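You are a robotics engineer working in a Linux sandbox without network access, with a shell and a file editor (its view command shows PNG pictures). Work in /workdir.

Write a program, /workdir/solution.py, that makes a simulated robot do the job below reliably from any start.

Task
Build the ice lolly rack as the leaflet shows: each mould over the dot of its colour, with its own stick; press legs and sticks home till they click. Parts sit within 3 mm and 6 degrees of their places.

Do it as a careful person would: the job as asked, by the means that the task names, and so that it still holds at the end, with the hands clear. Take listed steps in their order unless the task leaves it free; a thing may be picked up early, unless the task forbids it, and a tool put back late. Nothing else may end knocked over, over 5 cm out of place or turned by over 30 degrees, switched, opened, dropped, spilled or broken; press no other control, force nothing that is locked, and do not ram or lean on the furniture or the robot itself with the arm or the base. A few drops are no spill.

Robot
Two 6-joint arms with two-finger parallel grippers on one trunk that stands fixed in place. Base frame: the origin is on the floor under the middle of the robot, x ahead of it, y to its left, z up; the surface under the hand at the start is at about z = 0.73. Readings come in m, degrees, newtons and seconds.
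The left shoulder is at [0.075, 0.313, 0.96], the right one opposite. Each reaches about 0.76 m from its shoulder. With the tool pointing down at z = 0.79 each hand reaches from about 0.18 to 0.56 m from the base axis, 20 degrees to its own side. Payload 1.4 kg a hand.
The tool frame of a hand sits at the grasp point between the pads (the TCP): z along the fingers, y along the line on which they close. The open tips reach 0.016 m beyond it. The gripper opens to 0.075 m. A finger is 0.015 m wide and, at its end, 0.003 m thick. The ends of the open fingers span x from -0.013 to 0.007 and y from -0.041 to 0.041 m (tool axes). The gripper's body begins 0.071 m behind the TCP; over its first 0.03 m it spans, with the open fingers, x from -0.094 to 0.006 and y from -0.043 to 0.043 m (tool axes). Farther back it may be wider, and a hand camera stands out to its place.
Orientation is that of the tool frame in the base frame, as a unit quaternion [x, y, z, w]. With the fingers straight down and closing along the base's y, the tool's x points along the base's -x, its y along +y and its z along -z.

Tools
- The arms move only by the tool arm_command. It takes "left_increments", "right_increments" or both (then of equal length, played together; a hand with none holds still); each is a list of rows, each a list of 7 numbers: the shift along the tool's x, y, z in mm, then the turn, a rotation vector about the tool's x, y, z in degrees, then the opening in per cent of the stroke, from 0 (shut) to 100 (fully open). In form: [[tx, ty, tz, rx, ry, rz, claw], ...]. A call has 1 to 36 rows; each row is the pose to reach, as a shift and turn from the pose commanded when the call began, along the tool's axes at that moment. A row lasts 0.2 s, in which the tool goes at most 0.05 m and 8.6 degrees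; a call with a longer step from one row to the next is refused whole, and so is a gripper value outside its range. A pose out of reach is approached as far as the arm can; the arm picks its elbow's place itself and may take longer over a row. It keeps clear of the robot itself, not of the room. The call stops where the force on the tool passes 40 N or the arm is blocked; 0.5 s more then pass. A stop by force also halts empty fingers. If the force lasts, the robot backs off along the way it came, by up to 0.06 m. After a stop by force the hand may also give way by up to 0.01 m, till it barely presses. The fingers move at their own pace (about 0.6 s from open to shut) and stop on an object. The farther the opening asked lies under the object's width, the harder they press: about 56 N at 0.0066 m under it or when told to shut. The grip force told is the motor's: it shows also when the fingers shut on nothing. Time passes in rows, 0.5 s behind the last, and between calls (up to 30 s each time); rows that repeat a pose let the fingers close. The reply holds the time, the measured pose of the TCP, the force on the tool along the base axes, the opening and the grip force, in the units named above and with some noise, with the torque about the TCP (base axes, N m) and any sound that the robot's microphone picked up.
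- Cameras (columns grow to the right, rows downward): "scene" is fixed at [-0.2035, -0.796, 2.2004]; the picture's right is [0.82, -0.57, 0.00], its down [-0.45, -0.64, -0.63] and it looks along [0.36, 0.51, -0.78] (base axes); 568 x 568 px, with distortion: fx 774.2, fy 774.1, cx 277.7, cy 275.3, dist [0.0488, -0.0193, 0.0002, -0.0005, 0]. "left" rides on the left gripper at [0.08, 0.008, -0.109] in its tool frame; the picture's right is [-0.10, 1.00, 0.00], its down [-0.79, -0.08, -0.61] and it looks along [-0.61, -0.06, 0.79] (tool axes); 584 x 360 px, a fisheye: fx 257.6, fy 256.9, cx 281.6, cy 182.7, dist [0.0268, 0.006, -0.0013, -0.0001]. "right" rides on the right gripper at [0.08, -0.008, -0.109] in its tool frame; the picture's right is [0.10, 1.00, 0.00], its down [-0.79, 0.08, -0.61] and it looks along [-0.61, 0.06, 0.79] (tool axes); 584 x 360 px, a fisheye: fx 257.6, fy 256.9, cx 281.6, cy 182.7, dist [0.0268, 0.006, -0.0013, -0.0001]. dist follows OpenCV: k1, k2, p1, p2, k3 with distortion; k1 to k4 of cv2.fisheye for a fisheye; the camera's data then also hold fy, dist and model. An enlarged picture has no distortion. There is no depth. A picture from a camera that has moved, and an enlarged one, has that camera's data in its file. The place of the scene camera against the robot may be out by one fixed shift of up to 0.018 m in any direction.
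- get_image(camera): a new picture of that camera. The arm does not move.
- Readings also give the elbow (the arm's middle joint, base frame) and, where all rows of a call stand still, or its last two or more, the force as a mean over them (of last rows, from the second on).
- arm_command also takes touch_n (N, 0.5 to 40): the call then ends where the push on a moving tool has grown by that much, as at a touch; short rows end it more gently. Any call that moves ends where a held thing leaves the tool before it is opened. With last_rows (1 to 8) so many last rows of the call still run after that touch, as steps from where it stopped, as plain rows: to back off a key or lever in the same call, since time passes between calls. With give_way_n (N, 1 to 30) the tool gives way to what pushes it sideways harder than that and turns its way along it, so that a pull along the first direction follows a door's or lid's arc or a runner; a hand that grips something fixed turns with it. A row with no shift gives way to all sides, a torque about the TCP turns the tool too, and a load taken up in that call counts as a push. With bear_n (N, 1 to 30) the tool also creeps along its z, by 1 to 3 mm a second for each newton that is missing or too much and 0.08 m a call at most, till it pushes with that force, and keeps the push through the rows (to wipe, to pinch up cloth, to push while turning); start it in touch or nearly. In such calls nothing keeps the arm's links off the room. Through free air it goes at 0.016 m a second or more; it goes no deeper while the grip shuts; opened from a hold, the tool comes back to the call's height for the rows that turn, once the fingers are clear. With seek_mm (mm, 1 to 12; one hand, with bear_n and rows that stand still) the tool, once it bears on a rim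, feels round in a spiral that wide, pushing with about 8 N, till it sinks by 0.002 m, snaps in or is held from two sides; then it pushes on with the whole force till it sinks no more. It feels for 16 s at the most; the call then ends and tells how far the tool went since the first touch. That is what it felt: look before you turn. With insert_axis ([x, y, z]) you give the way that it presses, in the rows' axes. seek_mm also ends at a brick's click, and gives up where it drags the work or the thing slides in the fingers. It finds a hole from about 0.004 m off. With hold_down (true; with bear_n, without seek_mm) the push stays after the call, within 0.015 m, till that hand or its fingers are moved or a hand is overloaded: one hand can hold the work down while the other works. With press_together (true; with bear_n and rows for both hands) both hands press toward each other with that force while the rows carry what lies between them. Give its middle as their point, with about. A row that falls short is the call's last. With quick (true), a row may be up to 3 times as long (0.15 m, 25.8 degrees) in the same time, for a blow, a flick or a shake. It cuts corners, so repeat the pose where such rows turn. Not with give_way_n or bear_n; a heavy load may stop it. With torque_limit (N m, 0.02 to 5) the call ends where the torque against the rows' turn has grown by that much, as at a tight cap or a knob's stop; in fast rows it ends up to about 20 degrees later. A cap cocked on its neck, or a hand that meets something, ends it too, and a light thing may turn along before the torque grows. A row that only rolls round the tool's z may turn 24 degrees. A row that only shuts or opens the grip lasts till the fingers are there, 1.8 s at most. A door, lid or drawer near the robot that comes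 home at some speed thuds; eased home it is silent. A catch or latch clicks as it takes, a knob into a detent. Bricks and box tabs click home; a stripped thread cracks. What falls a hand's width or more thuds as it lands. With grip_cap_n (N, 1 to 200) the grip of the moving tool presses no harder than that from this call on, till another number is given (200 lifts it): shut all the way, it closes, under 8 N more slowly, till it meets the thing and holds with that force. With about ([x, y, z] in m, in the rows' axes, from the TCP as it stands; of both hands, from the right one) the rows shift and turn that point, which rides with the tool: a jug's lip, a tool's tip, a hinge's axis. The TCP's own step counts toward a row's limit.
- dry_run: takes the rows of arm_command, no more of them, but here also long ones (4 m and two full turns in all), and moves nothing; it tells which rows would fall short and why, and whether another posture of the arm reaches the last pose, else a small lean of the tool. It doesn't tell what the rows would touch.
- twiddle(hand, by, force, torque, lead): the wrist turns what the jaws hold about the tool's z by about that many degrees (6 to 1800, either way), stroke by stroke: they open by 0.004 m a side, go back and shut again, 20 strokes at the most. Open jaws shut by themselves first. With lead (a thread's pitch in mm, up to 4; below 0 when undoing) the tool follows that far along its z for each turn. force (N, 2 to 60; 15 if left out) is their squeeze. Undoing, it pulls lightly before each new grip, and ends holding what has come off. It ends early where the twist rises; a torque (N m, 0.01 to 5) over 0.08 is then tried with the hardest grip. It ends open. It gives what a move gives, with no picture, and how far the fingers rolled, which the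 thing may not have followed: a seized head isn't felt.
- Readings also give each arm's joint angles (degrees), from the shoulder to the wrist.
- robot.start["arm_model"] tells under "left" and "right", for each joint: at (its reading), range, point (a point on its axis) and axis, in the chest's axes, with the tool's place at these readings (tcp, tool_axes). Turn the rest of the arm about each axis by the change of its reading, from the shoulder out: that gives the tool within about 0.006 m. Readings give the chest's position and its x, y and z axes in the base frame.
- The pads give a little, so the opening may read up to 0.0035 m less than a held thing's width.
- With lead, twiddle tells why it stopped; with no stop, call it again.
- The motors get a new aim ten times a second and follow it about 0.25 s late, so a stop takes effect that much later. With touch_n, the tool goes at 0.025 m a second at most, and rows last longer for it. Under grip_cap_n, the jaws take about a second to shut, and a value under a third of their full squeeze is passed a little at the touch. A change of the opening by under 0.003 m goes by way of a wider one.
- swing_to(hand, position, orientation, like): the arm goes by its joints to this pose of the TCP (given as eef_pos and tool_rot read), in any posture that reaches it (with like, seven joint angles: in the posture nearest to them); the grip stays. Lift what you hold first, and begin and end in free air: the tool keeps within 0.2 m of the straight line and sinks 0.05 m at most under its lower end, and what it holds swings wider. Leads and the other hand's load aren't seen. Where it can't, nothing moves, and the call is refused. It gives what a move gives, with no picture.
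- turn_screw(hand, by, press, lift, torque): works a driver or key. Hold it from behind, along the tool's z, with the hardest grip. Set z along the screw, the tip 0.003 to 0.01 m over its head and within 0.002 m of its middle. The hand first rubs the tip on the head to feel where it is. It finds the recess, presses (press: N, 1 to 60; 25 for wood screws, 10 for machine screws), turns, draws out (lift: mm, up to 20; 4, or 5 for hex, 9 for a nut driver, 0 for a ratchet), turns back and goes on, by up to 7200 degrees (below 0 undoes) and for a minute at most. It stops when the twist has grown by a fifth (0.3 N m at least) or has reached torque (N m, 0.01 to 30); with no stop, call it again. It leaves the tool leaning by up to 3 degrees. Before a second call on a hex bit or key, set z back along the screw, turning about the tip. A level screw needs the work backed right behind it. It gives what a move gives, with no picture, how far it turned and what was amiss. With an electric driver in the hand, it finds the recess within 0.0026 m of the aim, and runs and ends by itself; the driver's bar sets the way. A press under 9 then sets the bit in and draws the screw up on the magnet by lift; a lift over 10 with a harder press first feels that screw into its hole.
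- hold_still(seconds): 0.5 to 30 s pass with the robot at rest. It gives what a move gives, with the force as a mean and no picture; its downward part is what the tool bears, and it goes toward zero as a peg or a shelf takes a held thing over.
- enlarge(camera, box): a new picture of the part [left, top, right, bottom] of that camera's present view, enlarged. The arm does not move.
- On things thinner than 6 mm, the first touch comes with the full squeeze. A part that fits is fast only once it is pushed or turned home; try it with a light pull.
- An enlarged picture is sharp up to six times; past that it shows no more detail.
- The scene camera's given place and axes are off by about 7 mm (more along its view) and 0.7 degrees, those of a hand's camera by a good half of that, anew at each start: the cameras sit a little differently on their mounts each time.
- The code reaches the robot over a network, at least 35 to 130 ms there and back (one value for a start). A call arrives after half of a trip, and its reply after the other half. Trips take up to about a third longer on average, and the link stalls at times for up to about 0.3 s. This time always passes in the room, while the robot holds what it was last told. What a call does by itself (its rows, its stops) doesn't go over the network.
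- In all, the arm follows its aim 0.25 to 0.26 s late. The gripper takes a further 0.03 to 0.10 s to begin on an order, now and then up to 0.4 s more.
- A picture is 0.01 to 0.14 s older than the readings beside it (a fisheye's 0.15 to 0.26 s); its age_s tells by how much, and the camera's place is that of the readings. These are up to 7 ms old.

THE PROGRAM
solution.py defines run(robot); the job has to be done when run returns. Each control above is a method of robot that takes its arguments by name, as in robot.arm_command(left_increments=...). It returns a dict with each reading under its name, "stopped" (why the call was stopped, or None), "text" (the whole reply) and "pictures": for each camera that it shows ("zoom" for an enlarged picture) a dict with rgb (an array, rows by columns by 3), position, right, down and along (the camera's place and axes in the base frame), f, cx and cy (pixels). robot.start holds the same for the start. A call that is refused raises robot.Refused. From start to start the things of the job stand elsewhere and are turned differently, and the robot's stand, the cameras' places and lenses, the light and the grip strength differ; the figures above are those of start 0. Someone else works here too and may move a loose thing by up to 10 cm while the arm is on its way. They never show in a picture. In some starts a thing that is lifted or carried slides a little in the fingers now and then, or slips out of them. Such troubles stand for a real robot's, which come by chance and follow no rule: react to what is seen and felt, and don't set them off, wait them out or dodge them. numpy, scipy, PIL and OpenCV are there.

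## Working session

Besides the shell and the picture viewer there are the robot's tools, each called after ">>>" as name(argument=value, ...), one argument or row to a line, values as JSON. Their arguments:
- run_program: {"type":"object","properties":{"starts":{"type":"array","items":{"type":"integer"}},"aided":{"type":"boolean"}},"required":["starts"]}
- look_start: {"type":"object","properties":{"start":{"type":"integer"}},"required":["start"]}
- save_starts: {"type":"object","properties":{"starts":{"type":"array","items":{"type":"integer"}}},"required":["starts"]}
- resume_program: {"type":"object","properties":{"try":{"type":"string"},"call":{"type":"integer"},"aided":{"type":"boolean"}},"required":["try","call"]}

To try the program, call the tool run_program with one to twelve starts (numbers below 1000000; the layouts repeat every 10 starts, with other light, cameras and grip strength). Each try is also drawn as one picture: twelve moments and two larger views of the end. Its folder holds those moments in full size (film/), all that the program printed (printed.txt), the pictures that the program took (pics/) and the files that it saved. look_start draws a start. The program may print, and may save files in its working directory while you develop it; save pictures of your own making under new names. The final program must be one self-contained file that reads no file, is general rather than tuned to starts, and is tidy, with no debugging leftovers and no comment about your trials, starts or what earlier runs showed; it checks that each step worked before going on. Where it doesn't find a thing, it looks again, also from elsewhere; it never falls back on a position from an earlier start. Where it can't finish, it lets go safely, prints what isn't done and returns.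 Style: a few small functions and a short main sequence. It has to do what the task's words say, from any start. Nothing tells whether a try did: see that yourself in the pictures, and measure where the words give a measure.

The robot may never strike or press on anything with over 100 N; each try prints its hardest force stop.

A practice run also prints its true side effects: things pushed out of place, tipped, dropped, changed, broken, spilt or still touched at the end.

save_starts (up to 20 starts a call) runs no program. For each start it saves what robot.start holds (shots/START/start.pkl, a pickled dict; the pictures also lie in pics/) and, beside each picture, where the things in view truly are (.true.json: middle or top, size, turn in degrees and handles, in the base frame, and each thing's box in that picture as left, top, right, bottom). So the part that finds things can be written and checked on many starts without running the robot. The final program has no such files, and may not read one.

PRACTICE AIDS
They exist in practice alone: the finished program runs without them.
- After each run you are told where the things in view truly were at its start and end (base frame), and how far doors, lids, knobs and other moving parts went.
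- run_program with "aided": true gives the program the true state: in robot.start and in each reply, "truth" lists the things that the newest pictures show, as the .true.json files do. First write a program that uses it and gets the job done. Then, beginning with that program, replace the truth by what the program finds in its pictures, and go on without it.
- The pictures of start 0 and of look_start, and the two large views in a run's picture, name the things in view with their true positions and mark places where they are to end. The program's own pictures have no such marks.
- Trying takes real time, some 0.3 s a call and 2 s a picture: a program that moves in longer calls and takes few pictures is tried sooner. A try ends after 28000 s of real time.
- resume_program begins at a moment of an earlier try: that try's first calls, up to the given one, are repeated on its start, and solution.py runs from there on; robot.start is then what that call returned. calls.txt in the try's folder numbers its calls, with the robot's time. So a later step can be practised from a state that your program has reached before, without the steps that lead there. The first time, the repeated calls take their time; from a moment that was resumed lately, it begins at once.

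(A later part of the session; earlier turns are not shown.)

```bash
cd /workdir; cat src/g_room* src/h_find* src/i_plan*
```

```text
# ---------------------------------------------------------------- the workplace

class Room:
    """The robot, its arms and the parts, all in the frame that the rack's base has at the start."""

    def __init__(self, robot):
        self.robot, self.reply, self.random = robot, robot.start, np.random.default_rng(0)
        self.robot_pose, self.fixed, self.parts, self.snaps, self.pops = pose(), [], [], 0, 0
        self.arms = [Arm(self, hand) for hand in SIDE]

    def call(self, name, **arguments):
        try:
            reply = getattr(self.robot, name)(**arguments)
        except self.robot.Refused as refusal:
            raise Trouble(f"{name} was refused: {refusal}") from refusal
        self.reply = {**self.reply, **reply}
        heard = " ".join(line for line in reply["text"].splitlines() if line.startswith("heard"))
        self.snaps, self.pops = self.snaps + heard.count("snap"), self.pops + heard.count("pop")
        return self.reply

    @property
    def missing_clicks(self):
        """How many of the parts in place have not clicked, or have popped out again."""
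        return sum(part.done and part.kind.clicks for part in self.parts) - self.snaps + self.pops

    def things(self, *but):
        """Everything that stands in the room or is held, as (pose, shape)."""
        for arm in self.arms:
            if arm.load:
                arm.load.pose = arm.tool @ arm.in_hand
        return self.fixed + [(part.pose, part.shape) for part in self.parts if part.pose is not None and part not in but]

    def move_rack(self, change):
        """Shift the base and all that sits on it, keeping it level."""
        base = change @ self.parts[0].pose
        for part in self.parts:
            if part.done:
                part.pose = pose(base[:3, 3], (0, 0, turn_of(base)[2])) @ part.seat


def base_in(view, low, high, degrees):
    """The pose of the base in a picture, how much of its outline shows there, and how sure the pose is."""
    starts = guesses(BASE, "white", [view], spin(2, np.arange(-degrees, degrees + 1, 3)), low, high, 8)
    starts = [T @ pose((0, y, 0)) for y in (0, 0.03, -0.03) for T in starts]
    return best_fit(BASE, "white", starts, [view], [25, 25, 25, 6, 6, 6], reaches=(0.008, 0.016))


def find_base(room):
    """Put the room's frame on the base, looking from several places if need be."""
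    room.fixed = [(pose(), Shape([box((0, 1000), (-1000, 1000), (600, 860))]))]
    for x, y in ((0.33, 0.0), (0.3, 0.15), (0.38, 0.07)):
        for arm in room.arms:
            with contextlib.suppress(Trouble):
                arm.other.park()
                arm.travel(arm.solve(pose((x, y * SIDE[arm.hand], 1.02)) @ spin(1, -20) @ POINTING_DOWN)[0])
                T, score, *_ = base_in(arm.look(), (0.25, -0.3, 0.75), (0.65, 0.3, 0.75), 45)
                note("find base", score)
                if score > 0.7:
                    room.robot_pose = inv(pose((*T[:2, 3], 0.758), (0, 0, turn_of(T)[2])))
                    room.fixed = GROUND + WOODWORK + PALE_THINGS + UNSEEN_PARTS
                    return
    raise Trouble("the rack's base is not to be seen")


def sight_base(arm, wider):
    """Look at the base from where the hand is, and add that to the arm's calibration."""
    view = arm.look(BASE.corners + wider * np.sign(BASE.corners))
    match = best_fit(BASE, "white", [pose()], [view], [25, 25, 25, 6, 6, 6], reaches=(0.008, 0.016))
    if match.score < 0.9:
        match = better(match, base_in(view, (-0.06, -0.06, -0.009), (0.06, 0.06, -0.009), 12))
    note("sight", arm.hand, match.score, step_of(match.pose))
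    if match.score > 0.75:
        doubt = match.doubt + np.diag([0, 0, 0.2, 0.05, 0.05, 0.05]) ** 2
        arm.sightings.append((arm.geared, inv(match.pose) @ view.T, np.linalg.cholesky(inv(doubt)).T))
        arm.calibrate()
        arm.white = np.median(sample(view.smooth, view.pixels(carry(match.pose, ring((75, 255), 8, 0)[0]))[None])[0], 0)


def calibrate_arm(arm, count=11):
    """Look at the base from postures that differ as much as can be."""
    arm.other.park()
    tried = []
    while len(arm.sightings) < count:
        known = len(arm.sightings) > 2
        q, _ = arm.lookouts(np.zeros(3), (0.24, 0.36), 0.06 if known else 0.09, 0.6 if known else 0.9)
        if not len(q) or len(tried) > 2 * count:
            raise Trouble(f"the {arm.hand} camera does not get enough good pictures of the base")
        tried.append(q[cdist(q, tried).min(1).argmax() if known else length(q - arm.q).argmin() if not tried
                       else np.abs(cdist(q, tried).min(1) - 50).argmin()])
        with contextlib.suppress(Trouble):
            arm.travel(tried[-1], 0.06)
            sight_base(arm, 0.015 if known else 0.04)


def survey(arm):
    """Pictures from above of the arm's half of the table."""
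    arm.other.park()
    arm.set_opening(0.004)
    views = []
    for k, y in enumerate((0.03, 0.22, 0.4) if arm.hand == "left" else (-0.05, -0.23, -0.41, -0.59)):
        for x in (-0.11, 0.05, 0.2)[::(-1) ** k]:
            middle = np.array([x, y, BOARD_Z / 1000])
            q, eyes = arm.lookouts(middle, (0.28, 0.34), 0.04, 0.45)
            if len(q):
                with contextlib.suppress(Trouble):
                    arm.travel(q[np.argmin(length(q - arm.q) / 600 + length(unit(eyes - middle) - Z))], 0.04)
                    views.append(arm.look())
    return views


def dot_colours(views):
    """The colours of the dots on the base, from its +y end on."""
    dots = np.array([[[(DOT_X + dx, y + dy, 0) for dx in (-2, 0, 2) for dy in (-2, 0, 2)] for y in HOLE_Y]]) / 1000
    votes = np.array([evidence(colour, showing(views, np.zeros(3), 0.45), dots)[0].mean(1) for colour in COLOURS])
    return [list(COLOURS)[k] for k in linear_sum_assignment(-votes.T)[1]]


# ---------------------------------------------------------------- finding the parts

def attitudes(tilts, rolls, step):
    return np.array([spin(2, yaw) @ spin(0, tilt) @ spin(2, roll) for tilt in tilts
                     for roll in (rolls if tilt % 180 else [0]) for yaw in range(0, 360 if tilt % 180 else 180, step)])


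LYING_FLAT = attitudes([0], [0], 3)
ANY_WAY_UP = attitudes((0, 18, 65, 85, 104, 122, 180), (0, 45, 90, 135), 15)
TABLE_LOW, TABLE_HIGH = np.array([-0.21, -0.74, -0.022]), np.array([0.32, 0.475, 0.04])


def showing(views, point, within=0.6):
    """The pictures that have a point in them, nearest first."""
    views = [view for view in views if (np.abs(view.pixels(point) / view.size - 0.5) < 0.55).all()
             and length(point - view.T[:3, 3]) < within]
    return sorted(views, key=lambda view: length(point - view.T[:3, 3]))


def recognise(room, part, views, low=TABLE_LOW, high=TABLE_HIGH):
    """The best match for a part that rests on something inside a box."""
    shape, things, best = part.shape, room.things(part), Match(None, 0.0)
    alike = [(other.pose, other.shape) for other in room.parts if other is not part and other.pose is not None
             and (other.look == part.look or part.look not in COLOURS)] + ([] if part.look in COLOURS else PALE_THINGS)
    blotted = [view.without(alike).without(things[len(GROUND):], part.look) for view in views]
    for spot in [None] if shape.rim else hot_spots(part.look, blotted, low, high, 6):
        if shape.rim:
            starts = guesses(shape, part.look, blotted, LYING_FLAT, (*low[:2], -0.017), (*high[:2], -0.003), 6, things, 0.007)
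        else:
            corners = (*spot[:2] - 0.03, low[2]), (*spot[:2] + 0.03, high[2])
            starts = guesses(shape, part.look, showing(blotted, spot), ANY_WAY_UP, *corners, 9, things)
        for T in starts:
            match = fit(shape, part.look, T, showing(views, carry(T, shape.middle))[:7], [10, 10, 10, 12, 12, 12], 0.008, things)
            hover = clearance(carry_balls(match.pose[None], shape.balls), things)[0]
            best = better(best, match._replace(score=match.score * ramp(abs(hover), 0.02, 0.006)))
        if best.score > 0.62:
            break
    return best


def refit(room, part, views, spread):
    """The best match near the pose that the part is thought to have. A leg may be the other way up."""
    match = fit(part.shape, part.look, part.pose, views, [spread] * 6, 0.006, room.things(part))
    if part.shape is LEG:
        flipped = fit(LEG, part.look, match.pose @ pose((0, 0, 0.07), (180, 0, 0)), views, [spread] * 6, 0.006, room.things(part))
        return flipped if flipped.score > match.score + 0.05 else match
    return match


def find_parts(room, views, high=TABLE_HIGH):
    """Find in pictures of the whole table each loose part that is not where it was."""
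    loose = sorted((part for part in room.parts if not part.done), key=lambda part: (part.look not in COLOURS, -part.shape.radius))
    for part in loose:
        if part.pose is not None and refit(room, part, showing(views, carry(part.pose, part.shape.middle))[:7], 4).score < 0.45:
            part.pose, part.score = None, 0.0
    for least in (0.45, 0.25):
        for part in loose:
            if part.score < 0.65:
                T, part.score, *_ = recognise(room, part, views, high=high)
                part.pose = T if part.score > least else None


def widened(points, by):
    return points + by * unit(points - points.mean(0))


def close_views(arm, points, but=None, margin=0.02, steepness=0.5, taken=()):
    """Enlarged pictures of some points, one by one, from directions that differ from each other and from those taken."""
    middle, things, other = (points.min(0) + points.max(0)) / 2, arm.room.things(but), arm.other.balls()
    size = length(points - middle).max()
    lookouts = arm.lookouts(middle, (0.15 + 0.6 * size, 0.27 + 0.6 * size), margin, steepness, max(0.6 - 3 * size, 0))
    q, eyes = (column[:200] for column in lookouts)
    sights, marks = unit(eyes - middle), points[thinned(points, size / 3)] + 0.003 * Z
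    cost = np.array([4 * (hidden(things, eye, marks, 0) | shaded(other, eye, marks)).mean() for eye in eyes])
    cost += 3 * (sights[:, 2] - 0.72) ** 2 + 3 * length(eyes - middle)
    used = [unit(view.T[:3, 3] - middle) for view in taken]
    for _ in range(8 if len(q) else 0):
        k = np.argmin(cost + length(q - arm.q) / 300 + sum(2 * (sights @ sight) ** 4 for sight in used))
        cost[k] += 3
        with contextlib.suppress(Trouble):
            arm.travel(q[k])
            used.append(sights[k])
            yield arm.look(widened(points, 0.015))


def nearer_arm(room, point):
    """The arm on the side of a point, with the other one out of its way and its fingers out of its sight."""
    arm = room.arms[int(carry(inv(room.robot_pose), point)[1] < 0)]
    arm.other.park()
    if arm.opening > 0.03:
        arm.set_opening(0.02)
    return arm


def inspect(room, part):
    """Look at a part from close by, and round there if it isn't where it was. Tells if it was found."""
    shape, middle = part.shape, carry(part.pose, part.shape.middle)
    arm = nearer_arm(room, middle)
    views = list(islice(close_views(arm, shape.points(part.pose), part), 2))
    match = refit(room, part, views, 7)
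    note("inspect", match.score, step_of(inv(part.pose) @ match.pose), view=views[0] if views else None, draw=[(match.pose, shape)])
    for reach, enough in ((0.02, 0.75), (0.13, 0.55)):
        if match.score < enough and views:
            if reach > 0.1:
                views += islice(close_views(arm, middle + 0.11 * np.c_[OCTAGON, np.zeros(8)], part), 3)
            low, high = np.maximum(middle - reach, TABLE_LOW), middle + (reach, reach, 0.03)
            match = better(match, recognise(room, part, views, low, high))
            note("inspect wider", reach, match.score, view=views[-1], draw=[(match.pose, shape)])
    part.pose, part.score = match[:2] if match.score > 0.5 else (None, 0.0)
    return part.pose is not None


def locate(room, part):
    """Make sure where a loose part is, looking over the whole table if need be."""
    if part.pose is None or not inspect(room, part):
        find_parts(room, survey(room.arms[0]) + survey(room.arms[1]), TABLE_HIGH + 0.07 * Z)
        if part.pose is None or not inspect(room, part):
            raise Trouble(f"the {part.name} is not to be seen")


def find_rack(arm):
    """Look for the rack round the place where it was."""
    room, base = arm.room, arm.room.parts[0]
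    views = list(islice(close_views(arm, BASE.points(base.pose, 0.08), base, steepness=0.7), 3))
    middle, reach, best = carry(base.pose, BASE.middle), (0.11, 0.11, 0), Match(None, 0.0)
    turns = spin(2, turn_of(base.pose)[2] + np.arange(-45, 46, 3))
    for T in [base.pose] + guesses(BASE, "white", views, turns, middle - reach, middle + reach, 12) if views else []:
        on_it = [(T @ part.seat, part.shape) for part in room.parts[1:] if part.done]
        best = better(best, fit(BASE, "white", T, views, [20, 20, 1, 0.2, 0.2, 6], 0.012, on_it))
    note("find rack", best.score, view=views[0] if views else None, draw=[(best.pose, BASE)] if best.score else [])
    if best.score > 0.5:
        room.move_rack(best.pose @ inv(base.pose))


def sight_seat(room, onto, views):
    """Measure where a part of the rack is, and shift the pictures so that they agree on it. Tells if it is there."""
    starts = [onto.pose @ pose((x, y, 0)) for x, y in [(0, 0), *(0.009 * OCTAGON)]]
    spread = [4, 4, 1, 0.05, 0.05, 0.5 if onto.shape.rim else 0.05]
    match = best_fit(onto.shape, onto.look, starts, views, spread, room.things(onto), (0.006,), 0.6)
    for view in views: note("onto", match.score, step_of(inv(onto.pose) @ match.pose), np.ravel(match.shifts), view=view, draw=[(match.pose, onto.shape)])
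    if match.score > 0.4:
        room.move_rack(match.pose @ inv(onto.pose))
        for view, shift in zip(views, match.shifts):
            view.centre = view.centre + shift
    return match.score > 0.4


# ---------------------------------------------------------------- grips

HALF_TURNS = spin(2, [0, 180])
PAD_POINT = np.array([0.001, 0, 0.010])


def pad_points():
    """Points (x, z) on a finger's inner face, counted from the pad's point in mm, and which of them are sure to hold."""
    x, z = lattice((-59, -39), (7, 15), 2).reshape(-1, 2).T
    inside = x - np.interp(z, (-38, -22, 16), (-56, -37, -3))
    return (np.c_[x, z] - 1000 * PAD_POINT[::2])[inside >= 0], ((inside >= 2) & (x <= 5) & (z <= 13) & (z > -12))[inside >= 0]


def hand_balls(T, opening):
    """The balls of either gripper alone."""
    return np.concatenate([carry_balls(T, finger_pair(opening)), carry_balls(T, np.vstack([PALM, *CAMERA.values()]))], -2)


def backed(T, by):
    """The tool pose T drawn back along the fingers."""
    return T @ pose((0, 0, -by))


class Grips:
    """The ways to grip a shape.

    A grip is seven numbers: the axis of closing (0 for y, 1 for x), which way round the hand is, the place of
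    the pads on that face (two, in mm), the angle from which the fingers come, and two angles of skew.
    """

    def __init__(self, shape, random):
        self.shape, (self.pad, self.firm) = shape, pad_points()
        self.low = np.floor(1000 * shape.corners.min(0)).astype(int) - 3
        high = np.ceil(1000 * shape.corners.max(0)).astype(int) + 3
        solid = np.array([shape.distance(slab / 1000) < 1e-5 for slab in lattice(self.low, high, 1)])
        self.faces = [solid.sum(1), solid.sum(0)]
        spots = [(axis, *(cell + self.low[[axis, 2]])) for axis, face in enumerate(self.faces)
                 for cell in np.argwhere((face > 0) & (face < 64))]
        axis, u, z = np.array(spots)[random.integers(len(spots), size=12000)].T
        numbers = np.c_[axis, random.integers(2, size=len(u)), u, z, random.uniform(0, 360, len(u)), 0 * u, 0 * u]
        T, width, cost = self.make(numbers)
        keep = np.flatnonzero(cost < 1.5)[:4000]
        for by in (0, 0.02, 0.05):
            keep = keep[clearance(hand_balls(backed(T[keep], by), width[keep] + 0.012), [(pose(), shape)]) > 0.002]
        self.numbers = numbers[keep]
        best = keep[np.argsort(cost[keep])]
        best = best[thinned(np.c_[numbers[best, :2] * 99, numbers[best, 2:4] / (shape.radius * 400), numbers[best, 4] / 15], 1)]
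        self.T, self.width, self.cost, self.shared = T[best], width[best], cost[best], {}

    def make(self, numbers):
        """The tool poses in the shape's frame, the widths gripped and the costs."""
        axis, flip, u, z, angle, roll, yaw = numbers.T
        square = shifted(spin(1, angle) @ spin(2, 180 * flip), np.c_[u, 0 * u, z] / 1000)
        covered = np.rint(self.pad @ np.swapaxes(square[:, :3:2, :3:2], 1, 2) + np.c_[u, z][:, None]).astype(int)
        most, least = np.zeros((2,) + covered.shape[:2])
        for k, face in enumerate(self.faces):
            cells = tuple(np.moveaxis((covered[axis == k] - self.low[[k, 2]]).clip(0, np.array(face.shape) - 1), -1, 0))
            most[axis == k], least[axis == k] = ndimage.maximum_filter(face, 3)[cells], face[cells]
        width = most.max(1)
        touch = (least >= width[:, None] - 2) & (least > 0) & self.firm
        count = touch.sum(1) + 1e-6
        spread = np.sqrt((touch @ (self.pad ** 2).sum(1) / count - ((touch @ self.pad / count[:, None]) ** 2).sum(1)).clip(0.01))
        lever = length((touch[..., None] * covered).sum(1) / count[:, None] / 1000 - (0, self.shape.middle[2]))
        skew = np.hypot(roll, yaw)
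        cost = 2.5 / count + (0.5 + 2 * lever * self.shape.radius / 0.003) / spread + (skew / 25) ** 2 + (skew > 28) * 9 + (width > 63) * 9
        T = spin(2, 90 * axis) @ square @ spin(0, roll) @ spin(2, yaw) @ pose(-PAD_POINT)
        return T, (width - 0.5) / 1000, cost

    def beside(self, grip, width):
        """The cost of each grip for a second hand, while one hand has the part by this grip."""
        key = grip.round(4).tobytes()
        if key not in self.shared:
            first = np.vstack([hand_balls(grip, width), hand_balls(grip, width + 0.011), hand_balls(backed(grip, 0.025), width + 0.011)])
            free, space = np.arange(len(self.T)), np.full(len(self.T), 0.012)
            for by, wider in ((0, 0.011), (0, 0), (0.025, 0.011)):
                second = hand_balls(backed(self.T[free], by), self.width[free] + wider)
                space[free] = np.minimum(space[free], clearance(second, [], first, 0.012))
                free = free[space[free] > 0.003]
            self.shared[key] = np.where(space > 0.003, 1.5 + self.cost + 0.005 / space.clip(0.003), 99)
        return self.shared[key]


def opening_for(width, numbers):
    return np.minimum(width + 0.011 + 0.0005 * np.hypot(numbers[..., 5], numbers[..., 6]), STROKE)


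def tightness(spare, space):
    """The cost of a posture near the joints' ends or near an obstacle; over 10 where it can't be taken."""
    lack = (1.5 - spare).clip(0) / 3 + (0.001 - space).clip(0) * 1000
    return np.where(lack > 0, 10 + lack, (3 / spare.clip(1) + 0.003 / space.clip(0.001) - 0.3).clip(0))


def pose_costs(arm, T, opening, things):
    """The cost of each of several tool poses."""
    q, spare = arm.solve(T)
    space, able = np.full(len(T), -0.03), np.flatnonzero(spare > -20)
    if len(able):
        balls = arm.balls(q[able], np.broadcast_to(opening, len(T))[able])
        space[able] = clearance(balls, things + arm.stand, most=0.015)
    return tightness(spare, space)


def place_costs(arm, part, grips, width, short=0.0):
    """For each of the part's two ways round and each grip, the cost of putting it in its place, or so far above."""
    costs, things = [], arm.room.things(part)
    for turn in HALF_TURNS:
        T = shifted(part.goal @ turn @ grips, short * Z)
        cost = 0.8 * (1 + T[:, 2, 2]) + ramp(arm.solve(T)[0][:, 2], 60, 30) + pose_costs(arm, T, width + 0.008, things)
        for other, opening in ((shifted(T, (part.kind.entry + 0.02) * Z), width), (backed(T, 0.04), width + 0.008)):
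            able = cost < 10
            more = pose_costs(arm, other[able], np.broadcast_to(opening, len(T))[able], things)
            cost[able] += np.where(more < 10, 0.3 * more, more)
        costs.append(cost)
    return np.array(costs)


def held_costs(arm):
    """The cost of putting the load in its place as it is held, for each of its two ways round."""
    return place_costs(arm, arm.load, inv(arm.in_hand)[None], np.array([arm.width + 0.001]), arm.load.kind.drop)[:, 0]


def pick_grips(arm, part, things):
    """Grips with which the arm can take hold of the part, and their costs, cheapest first."""
    grips, random = part.kind.grips, arm.room.random
    tried = np.tile(grips.numbers, (3, 1))
    tried[len(grips.numbers):, 5:] = random.normal(0, 12, (2 * len(grips.numbers), 2))
    numbers, costs = np.zeros((0, 7)), np.zeros(0)
    for scale in (1.5, 1.5, 1, 1, 0.6, 0.6, 0.3):
        T, width, cost = grips.make(tried)
        T, spare = part.pose @ T, arm.solve(part.pose @ T)[1]
        keep = np.flatnonzero((cost < 3) & (spare > -20) & (T[:, 2, 2] < 0.3))[:2500]
        if not len(keep):
            break
        opening = opening_for(width[keep], tried[keep])
        cost = cost[keep] + pose_costs(arm, T[keep], opening, things + [(part.pose, part.shape)])
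        numbers, costs = np.vstack([numbers, tried[keep]]), np.r_[costs, cost]
        order = np.argsort(costs)
        order = order[np.sort(thinned(numbers[order, :5] / (0.1, 0.1, 400 * part.shape.radius, 400 * part.shape.radius, 20), 1))][:80]
        numbers, costs = numbers[order], costs[order]
        tried = numbers[np.minimum(*random.integers(len(numbers), size=(2, 500)))]
        tried = tried + scale * random.normal(size=tried.shape) * (0, 0, 2, 2, 5, 5, 5)
    return numbers, costs


def onward_costs(arm, part):
    """The cost of bringing the part to its place once the arm has it, for each grip, with one handover at the most."""
    grips = part.kind.grips
    own, others = (place_costs(hand, part, grips.T, grips.width).min(0) for hand in (arm, arm.other))
    best = np.argsort(others + grips.cost)[:120:3]
    passed = [grips.beside(grips.T[k], grips.width[k]) - grips.cost + grips.cost[k] + others[k] for k in best]
    return np.minimum(own, np.min(passed, 0))


def meeting(giver, grip, width):
    """A pose in the air at which the giver's load can be taken with a grip, or None."""
    room, taker, part = giver.room, giver.other, giver.load
    places = carry(room.robot_pose, room.random.uniform((0.2, -0.22, 0.86), (0.46, 0.22, 1.08), (3, len(ANY_TURNS), 3)))
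    poses = shifted(ANY_TURNS, places)[places[..., 0] > -0.15]
    ends = [(giver, inv(giver.in_hand), 0), (taker, grip, 0), (taker, grip, 0.06), (giver, inv(giver.in_hand), 0.05)]
    for arm, T, by in ends:
        poses = poses[arm.solve(backed(poses @ T, by))[1] > 5]
    postures = [arm.solve(backed(poses @ T, by)) for arm, T, by in ends]
    cost = sum(3 / spare + ramp(q[:, 2], 60, 30) for q, spare in postures) + 4 * poses[:, 2, 3]
    cost += length(postures[0][0] - giver.q) / 300 + ramp(np.abs(carry(inv(part.goal), poses[:, :3, 3])[:, 0]), 0.1, 0.06)
    things = room.things(part)
    for k in np.argsort(cost)[:150]:
        given, taken, coming, going = (arm.balls(q[k], wide) for (arm, _, _), (q, _), wide in zip(
            ends, postures, np.array([giver.width, width, width, giver.width]) + 0.011))
        bodies = np.vstack([given, taken, coming, going, carry_balls(poses[k], part.shape.balls)])
        apart = min(clearance(a[None, 2 * len(FINGER):], [], b[2 * len(FINGER):])[0] for a, b in ((given, taken), (given, coming), (going, taken)))
        if apart > 0.015 and clearance(bodies[None], things + giver.stand)[0] > 0.025:
            return poses[k]
```

```bash
cd /workdir; cat src/j_parts* src/k_moves*
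```

```text
# ---------------------------------------------------------------- the kinds of parts

class Kind:
    """A shape, the ways to grip it, and how it goes into its place (lengths given in mm).

    entry is how far it goes down in all, and drop how much of that it may slide by itself. nose is the height in the
    shape that counts for the fit, and span how far that reaches along y. A part with a thin end is lowered straight
    to the height lead. A blunt one is set down a little aside of its place and with a tilt (degrees about x and y).
    """

    def __init__(self, name, shape, look, entry=0, drop=0, nose=0, span=0, lead=0, aside=(0, 0), tilt=(0, 0), clicks=False):
        self.name, self.shape, self.look, self.tilt, self.clicks = name, shape, look, np.array(tilt), clicks
        self.entry, self.drop, self.span, self.lead = np.array([entry, drop, span, lead]) / 1000
        self.nose, self.aside = nose / 1000 * Z, np.array(aside) / 1000

    def grips(self):
        return Grips(self.shape, np.random.default_rng(0))


class Part:
    """A part, its seat in the base's frame, and the part that it goes onto."""

    def __init__(self, kind, onto=None, y=0, z=0, colour=None):
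        self.kind, self.shape, self.look = kind, kind.shape, colour or kind.look
        self.name = f"{colour} {kind.name}" if colour else kind.name
        self.onto, self.seat = onto, pose((0, y / 1000, z / 1000))
        self.pose, self.score, self.done, self.clicked, self.failures = None, 0.0, False, False, 0

    @property
    def goal(self):
        return self.onto.goal @ inv(self.onto.seat) @ self.seat if self.onto else self.pose

    @property
    def surroundings(self):
        """Points of the part that this one goes onto, near its place."""
        own, under = self.shape.points(self.goal), self.onto.shape.points(self.onto.pose)
        return under[(cdist(under[:, :2], own[:, :2]).min(1) < 0.03) & (under[:, 2] > under[:, 2].max() - 0.02)]


def leaflet_steps(colours):
    """The parts for each step of the leaflet, given the colours of the dots."""
    base = Part(Kind("base", BASE, "white"))
    base.pose, base.score, base.done = pose(), 1.0, True
    pan = Kind("pan", PAN, "grey", entry=11, drop=4, span=115, aside=(3.5, 3.5), tilt=(1, 5))
    leg = Kind("leg", LEG, "grey", entry=10, nose=-12, aside=(3.5, 3), tilt=(8, 5), clicks=True)
    plate = Part(Kind("plate", PLATE, "white", entry=14, drop=2, nose=-6, span=SLOT_Y, aside=(4, 0), tilt=(0, -6.5)), base, 0, 78)
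    mould = Kind("mould", MOULD, None, entry=65, drop=5, lead=14)
    stick = Kind("stick", STICK, None, entry=58, nose=-6, lead=30, clicks=True)
    moulds = [Part(mould, plate, y, 78.5, colour) for y, colour in zip(HOLE_Y, colours)]
    sticks = [Part(stick, onto, y, 93.5, onto.look) for y, onto in zip(HOLE_Y, moulds)]
    return [[base], [Part(pan, base, 0, -11)], [Part(leg, base, y, 2) for y in (SLOT_Y, -SLOT_Y)], [plate], moulds, sticks]


# ---------------------------------------------------------------- taking hold and letting go

SLIDE = np.array([4, 1.2, 4, 4, 8, 4])
FINGERTIP = np.array([0.002, 0, 0.016])


def way_out(arm, T, opening, things, load=None):
    """Two poses by which the tool gets from T into free air, with a load of balls in its frame; or None."""
    back = -T[:3, 2]
    homeward = unit((carry(arm.footing(arm.errors), SHOULDER[arm.hand]) - T[:3, 3]) * (1, 1, 0))
    first = back if load is None else Z
    sides = unit(BEVELS[BEVELS[:, 2] >= 0] + 0.15 * Z)
    plain = [(0.035 * first, 0.03 * then) for then in (first, Z, unit(Z + homeward))]
    winding = [(far * way, 0.06 * then) for way in (first, back, unit(back + Z), *sides) for far in (0.012, 0.03, 0.06)
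               for then in (Z, unit(Z + homeward), back)]
    for legs in (np.array(plain), np.array(winding)):
        share = np.array([0, 0.08, 0.2, 0.35, 0.5, 0.65, 0.8, 1])[:, None]
        shifts = np.concatenate([share * legs[:, :1], legs[:, :1] + share[2:] * legs[:, 1:]], 1)
        poses = shifted(T, shifts)
        q, spare = arm.solve(poses)
        bodies = [arm.balls(q, opening)] + ([] if load is None else [carry_balls(poses, load)])
        good, roomy = (spare > 1).all(1), 0
        for balls in bodies:
            space = clearance(balls, things + arm.stand, arm.other.balls(), 0.015)
            good &= (space >= np.minimum(space[:, :1], 0.003) - 0.0006).all(1) & (space[:, -1] > 0.006)
            roomy += np.sqrt(space.clip(0)).mean(1)
        if good.any():
            k = np.argmax(np.where(good, roomy + 0.02 * unit(legs[:, 0]) @ first, -1))
            return poses[k, [len(share) - 1, -1]]


def withdraw(arm):
    """Draw the hand, with what it holds, into free air."""
    load = arm.load and carry_balls(arm.in_hand, arm.load.shape.balls)
    way = way_out(arm, arm.tool, max(arm.opening, arm.width), arm.room.things(arm.load), load)
    if not arm.thread([shifted(arm.tool, 0.04 * Z) if arm.load else backed(arm.tool, 0.04)] if way is None else way):
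        raise Trouble(f"the {arm.hand} hand is caught on something")


def let_go(arm, wider=0.009):
    """Open the fingers a little and draw the hand away."""
    arm.set_opening(arm.width + wider)
    arm.load.pose = arm.load.goal if arm.load.done else arm.tool @ arm.in_hand
    arm.load = None
    withdraw(arm)


def held_match(arm, views):
    """The best match for the load, which may have slid or turned between the pads."""
    part, pad, things = arm.load, pose(PAD_POINT), arm.room.things(arm.load)
    moves = step_of(inv(arm.in_hand) @ pad @ SMALL_STEPS @ inv(pad) @ arm.in_hand) / 0.01 * SLIDE[:, None]
    turns = np.array([0, 1, -1, 2.5, -2.5, 4.5, -4.5, 7, -7]) * min(10, 0.6 / part.shape.radius)
    slid = [arm.tool @ pad @ nudge((x, 0, z, 0, turn, 0)) @ inv(pad) @ arm.in_hand
            for x, z in ((0, 0), (0, 8), (8, 0), (-8, 0)) for turn in turns]
    match = best_fit(part.shape, part.look, slid[:3], views, moves.T @ moves, things, (0.006, 0.012))
    if match.score < 0.78:
        match = better(match, best_fit(part.shape, part.look, slid[3:], views, moves.T @ moves, things, enough=0.8))
    if match.score < 0.55 and len(views) > 2 and not part.shape.rim:
        middle = carry(part.pose, part.shape.middle)
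        starts = guesses(part.shape, part.look, views, ANY_TURNS[:3000], middle - 0.04, middle + 0.04, 8)
        match = better(match, best_fit(part.shape, part.look, starts, views, [8] * 6, things))
    return match


def watch(arm, sharp, *more):
    """Measure how the load lies in the hand, to so many metres. Returns the pictures, which show more points too."""
    part, views = arm.load, []
    points = np.vstack([part.shape.points(arm.tool @ arm.in_hand), *more])
    own = arm.look(widened(points, 0.015))
    for view in chain([own], islice(close_views(arm.other, points, part, 0.04, 0.15, [own]), 4)):
        views.append(view)
        match = held_match(arm, views)
        note("watch", match.score, 1e3 * match.blur(part.shape.points(match.pose)), step_of(inv(arm.tool) @ match.pose @ inv(arm.in_hand)), arm.width, view=view, draw=[(match.pose, part.shape)])
        if match.score > 0.78 and match.blur(part.shape.points(match.pose)) < sharp:
            break
    if match.score < 0.45:
        if arm.width < 0.001:
            arm.lose()
        raise Trouble(f"the {part.name} is not seen well in the hand")
    arm.in_hand = inv(arm.tool) @ match.pose
    return views


def grasp(arm, part, grip, width, way_in, square):
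    """Go to a part, see just where it is, and shut the fingers on it. square is the grip without its skew."""
    planned, points = part.pose, part.shape.points(part.pose)
    arm.travel(arm.solve(way_in[1])[0])
    if not arm.sees(points[length(points - (planned @ grip)[:3, 3]) < 0.06]):
        arm.thread(way_in[:1])
    view = arm.look(part.shape.points(planned, 0.014))
    T, score, *_ = best_fit(part.shape, part.look, [planned], [view], [1.5] * 6, arm.room.things(part), (0.005, 0.008), 0.7)
    note("pre-grasp", score, step_of(inv(planned) @ T), view=view, draw=[(T, part.shape)])
    if score < 0.4:
        raise Trouble(f"the {part.name} is no longer where it was")
    there = arm.thread([T @ inv(planned) @ way_in[0], T @ grip]) and arm.settle(T @ grip, 0.0015)
    miss, opening = step_of(inv(arm.tool) @ T @ grip), arm.opening
    if there:
        arm.set_opening(0)
    note("gripped", miss, arm.width, width)
    if not there or abs(arm.width - width) > 0.005:
        arm.set_opening(opening)
        arm.trace(T @ inv(planned) @ way_in, 0.007)
        raise Trouble(f"the fingers have missed the {part.name}")
    arm.load, arm.in_hand = part, nudge(miss * (1, 0, 1, 0, 1, 0)) @ inv(square)
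    return T @ inv(planned)


def pick_up(arm, part, numbers):
    """Pick a part up with a grip. Returns False, with nothing touched, if there is no way to it."""
    arm.other.park()
    things = arm.room.things(part)
    (grip, square), (width, _), _ = part.kind.grips.make(numbers * np.array([[1] * 7, [1] * 5 + [0] * 2]))
    opening, T = opening_for(width, numbers), part.pose @ grip
    way_in = way_out(arm, T, opening, things + [(part.pose, part.shape)])
    lift = way_out(arm, T, width, things if part.failures < 2 else arm.room.fixed, carry_balls(inv(grip), part.shape.balls))
    if way_in is None or lift is None:
        return False
    arm.set_opening(opening)
    try:
        arm.route(arm.solve(way_in[1])[0], 0.02)
    except NoWay:
        return False
    lift, start = grasp(arm, part, grip, width, way_in, square) @ lift, arm.tool
    if not arm.thread(lift):
        arm.trace([lift[0], start], 0.007)
        let_go(arm)
        raise Trouble(f"the {part.name} is caught on something")
    return True


def touch(room, spot, way=np.zeros(3)):
    """Set the shut fingertips of a hand on a spot from which they can go some way. Returns the arm and the tool's pose."""
    poses = shifted(ANY_TURNS[ANY_TURNS[:, 2, 2] < -0.45], spot) @ pose(-FINGERTIP)
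    shifts = (0.007 * Z, 0.04 * Z, way + 0.04 * Z)
    costs = np.array([sum(pose_costs(arm, shifted(poses, by), 0.003, room.things()) for by in shifts)
                      + 8 * (1 + poses[:, 2, 2]) + 99 * bool(arm.load) for arm in room.arms])
    if costs.min() > 10:
        raise NoWay("no finger reaches the spot to press on")
    which, k = np.unravel_index(costs.argmin(), costs.shape)
    arm, T = room.arms[which], poses[k]
    arm.other.park()
    arm.set_opening(0.003)
    arm.travel(arm.solve(shifted(T, 0.04 * Z))[0])
    if not arm.thread([shifted(T, 0.005 * Z)]):
        raise Trouble(f"the {arm.hand} hand is caught on something")
    arm.trace([shifted(T, -0.002 * Z)], 0.0025)
    return arm, T


def lift_off(arm):
    arm.push(arm.tool, FINGERTIP, -0.5 * Z, 4)
    arm.thread([shifted(arm.tool, 0.04 * Z)])


def drag(room, part):
    """Slide a part with a fingertip to where it can be gripped best."""
    start, points, things, costs = part.pose, part.shape.points(part.pose), room.things(part), {}
    spot = points[np.argmax(points[:, 2] - 2 * length((points - carry(start, part.shape.middle))[:, :2]))]
    for way in np.c_[np.vstack([0.035 * OCTAGON, 0.07 * OCTAGON]), np.zeros(16)]:
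        space = clearance(carry_balls(shifted(start, np.linspace(0, way, 8)), part.shape.balls), things)
        if space.min() > min(space[0], 0) - 0.002:
            part.pose = shifted(start, way)
            costs[tuple(way)] = min(pick_grips(arm, part, things)[1].min(initial=99) for arm in room.arms) + 20 * length(way)
    part.pose = start
    note("drag", costs)
    if costs:
        way = np.array(min(costs, key=costs.get))
        arm, T = touch(room, spot, way)
        arm.push(T, FINGERTIP, -2 * Z, 3)
        arm.push(shifted(T, way), FINGERTIP, -2 * Z, 12)
        part.pose = shifted(start, way)
        lift_off(arm)


def fetch(room, part):
    """Pick the part up in the way that suits the rest of its journey best. A hard one is left for later at first."""
    options, grips = [], part.kind.grips
    for arm in room.arms:
        numbers, costs = pick_grips(arm, part, room.things(part))
        able = np.flatnonzero(costs < (2.5, 6, 4, 10)[part.failures % 4])[:40]
        if len(able):
            T, width, _ = grips.make(numbers[able] * (1, 1, 1, 1, 1, 0, 0))
            onward = place_costs(arm, part, T, width).min(0)
            if (costs[able] + onward).min() > costs[0] + 2.5:
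                after = onward_costs(arm.other, part)
                onward = np.minimum(onward, [(grips.beside(*grip) + after).min() for grip in zip(T, width)])
            options += zip(costs[able] + onward, [arm] * len(able), numbers[able])
    for cost, arm, numbers in sorted(options, key=lambda option: option[0])[:20]:
        note("try", arm.hand, cost, numbers)
        if cost < 20 and pick_up(arm, part, numbers):
            return arm
    if part.failures:
        drag(room, part)
    raise NoWay(f"neither hand can get at the {part.name}")


def hand_over(giver, grip, width, T):
    """Pass the load at the pose T to the other hand, which takes it with a grip; not so if it has slid in the fingers."""
    taker, part, before = giver.other, giver.load, giver.in_hand
    if clearance(giver.balls(giver.solve(T @ inv(before))[0])[None], [], taker.balls(), 0.1)[0] < 0.1:
        taker.park()
    giver.travel(giver.solve(T @ inv(before))[0])
    taker.set_opening(width + 0.012)
    watch(giver, 0.0016)
    far, angle = gap(before, giver.in_hand)
    if far > 0.004 or angle > 6:
        return giver
    part.pose = giver.tool @ giver.in_hand
    grasp(taker, part, grip, width, np.array([backed(part.pose @ grip, by) for by in (0.03, 0.06)]), grip)
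    let_go(giver, 0.012)
    return taker


def ready_hand(arm):
    """Pass the load from hand to hand till it is held so that it can go into its place."""
    part, grips = arm.load, arm.load.kind.grips
    for _ in range(7):
        own = held_costs(arm).min()
        passed = grips.beside(inv(arm.in_hand), arm.width + 0.001) + onward_costs(arm.other, part) if own > 3 else np.zeros(0)
        better = [k for k in np.argsort(passed)[:30] if passed[k] < (own - 0.5 if own < 10 else 20)]
        meetings = ((k, meeting(arm, grips.T[k], grips.width[k])) for k in better)
        k, T = next(((k, T) for k, T in meetings if T is not None), (None, None))
        note("own", arm.hand, own, "pass", None if k is None else (passed[k], grips.width[k], step_of(grips.T[k]), step_of(T)))
        if T is None and own < 10:
            return arm
        if T is None:
            break
        arm = hand_over(arm, grips.T[k], grips.width[k], T)
        dump(arm.room, "passed " + part.name)
    raise NoWay(f"the {part.name} can't be brought into a fitting grip")


def put_down(arm):
    """Lay the load on a free spot of the board."""
    room, shape = arm.room, arm.load.shape
    arm.other.park()
    poses = ANY_WAY_UP[room.random.integers(len(ANY_WAY_UP), size=9000)] @ pose(-shape.middle)
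    height = -shape.points(poses)[..., 2].min(1)
    poses = shifted(poses, np.c_[room.random.uniform((-0.16, -0.4), (0.05, 0.4), (len(poses), 2)), height + BOARD_Z / 1000 + 0.001])
    keep = np.flatnonzero(arm.solve(shifted(poses, 0.05 * Z) @ inv(arm.in_hand))[1] > 3)
    keep = keep[np.argsort(height[keep])[:1500]]
    space = clearance(carry_balls(poses[keep], shape.balls), room.things(arm.load)[len(GROUND):], most=0.04)
    cost = pose_costs(arm, poses[keep] @ inv(arm.in_hand), arm.width + 0.009, room.things(arm.load))
    T = poses[keep[np.argmin(cost + 100 * height[keep] + 0.05 / space.clip(0.001))]] @ inv(arm.in_hand)
    arm.travel(arm.solve(shifted(T, 0.05 * Z))[0])
    arm.trace([T], 0.007)
    let_go(arm)
```

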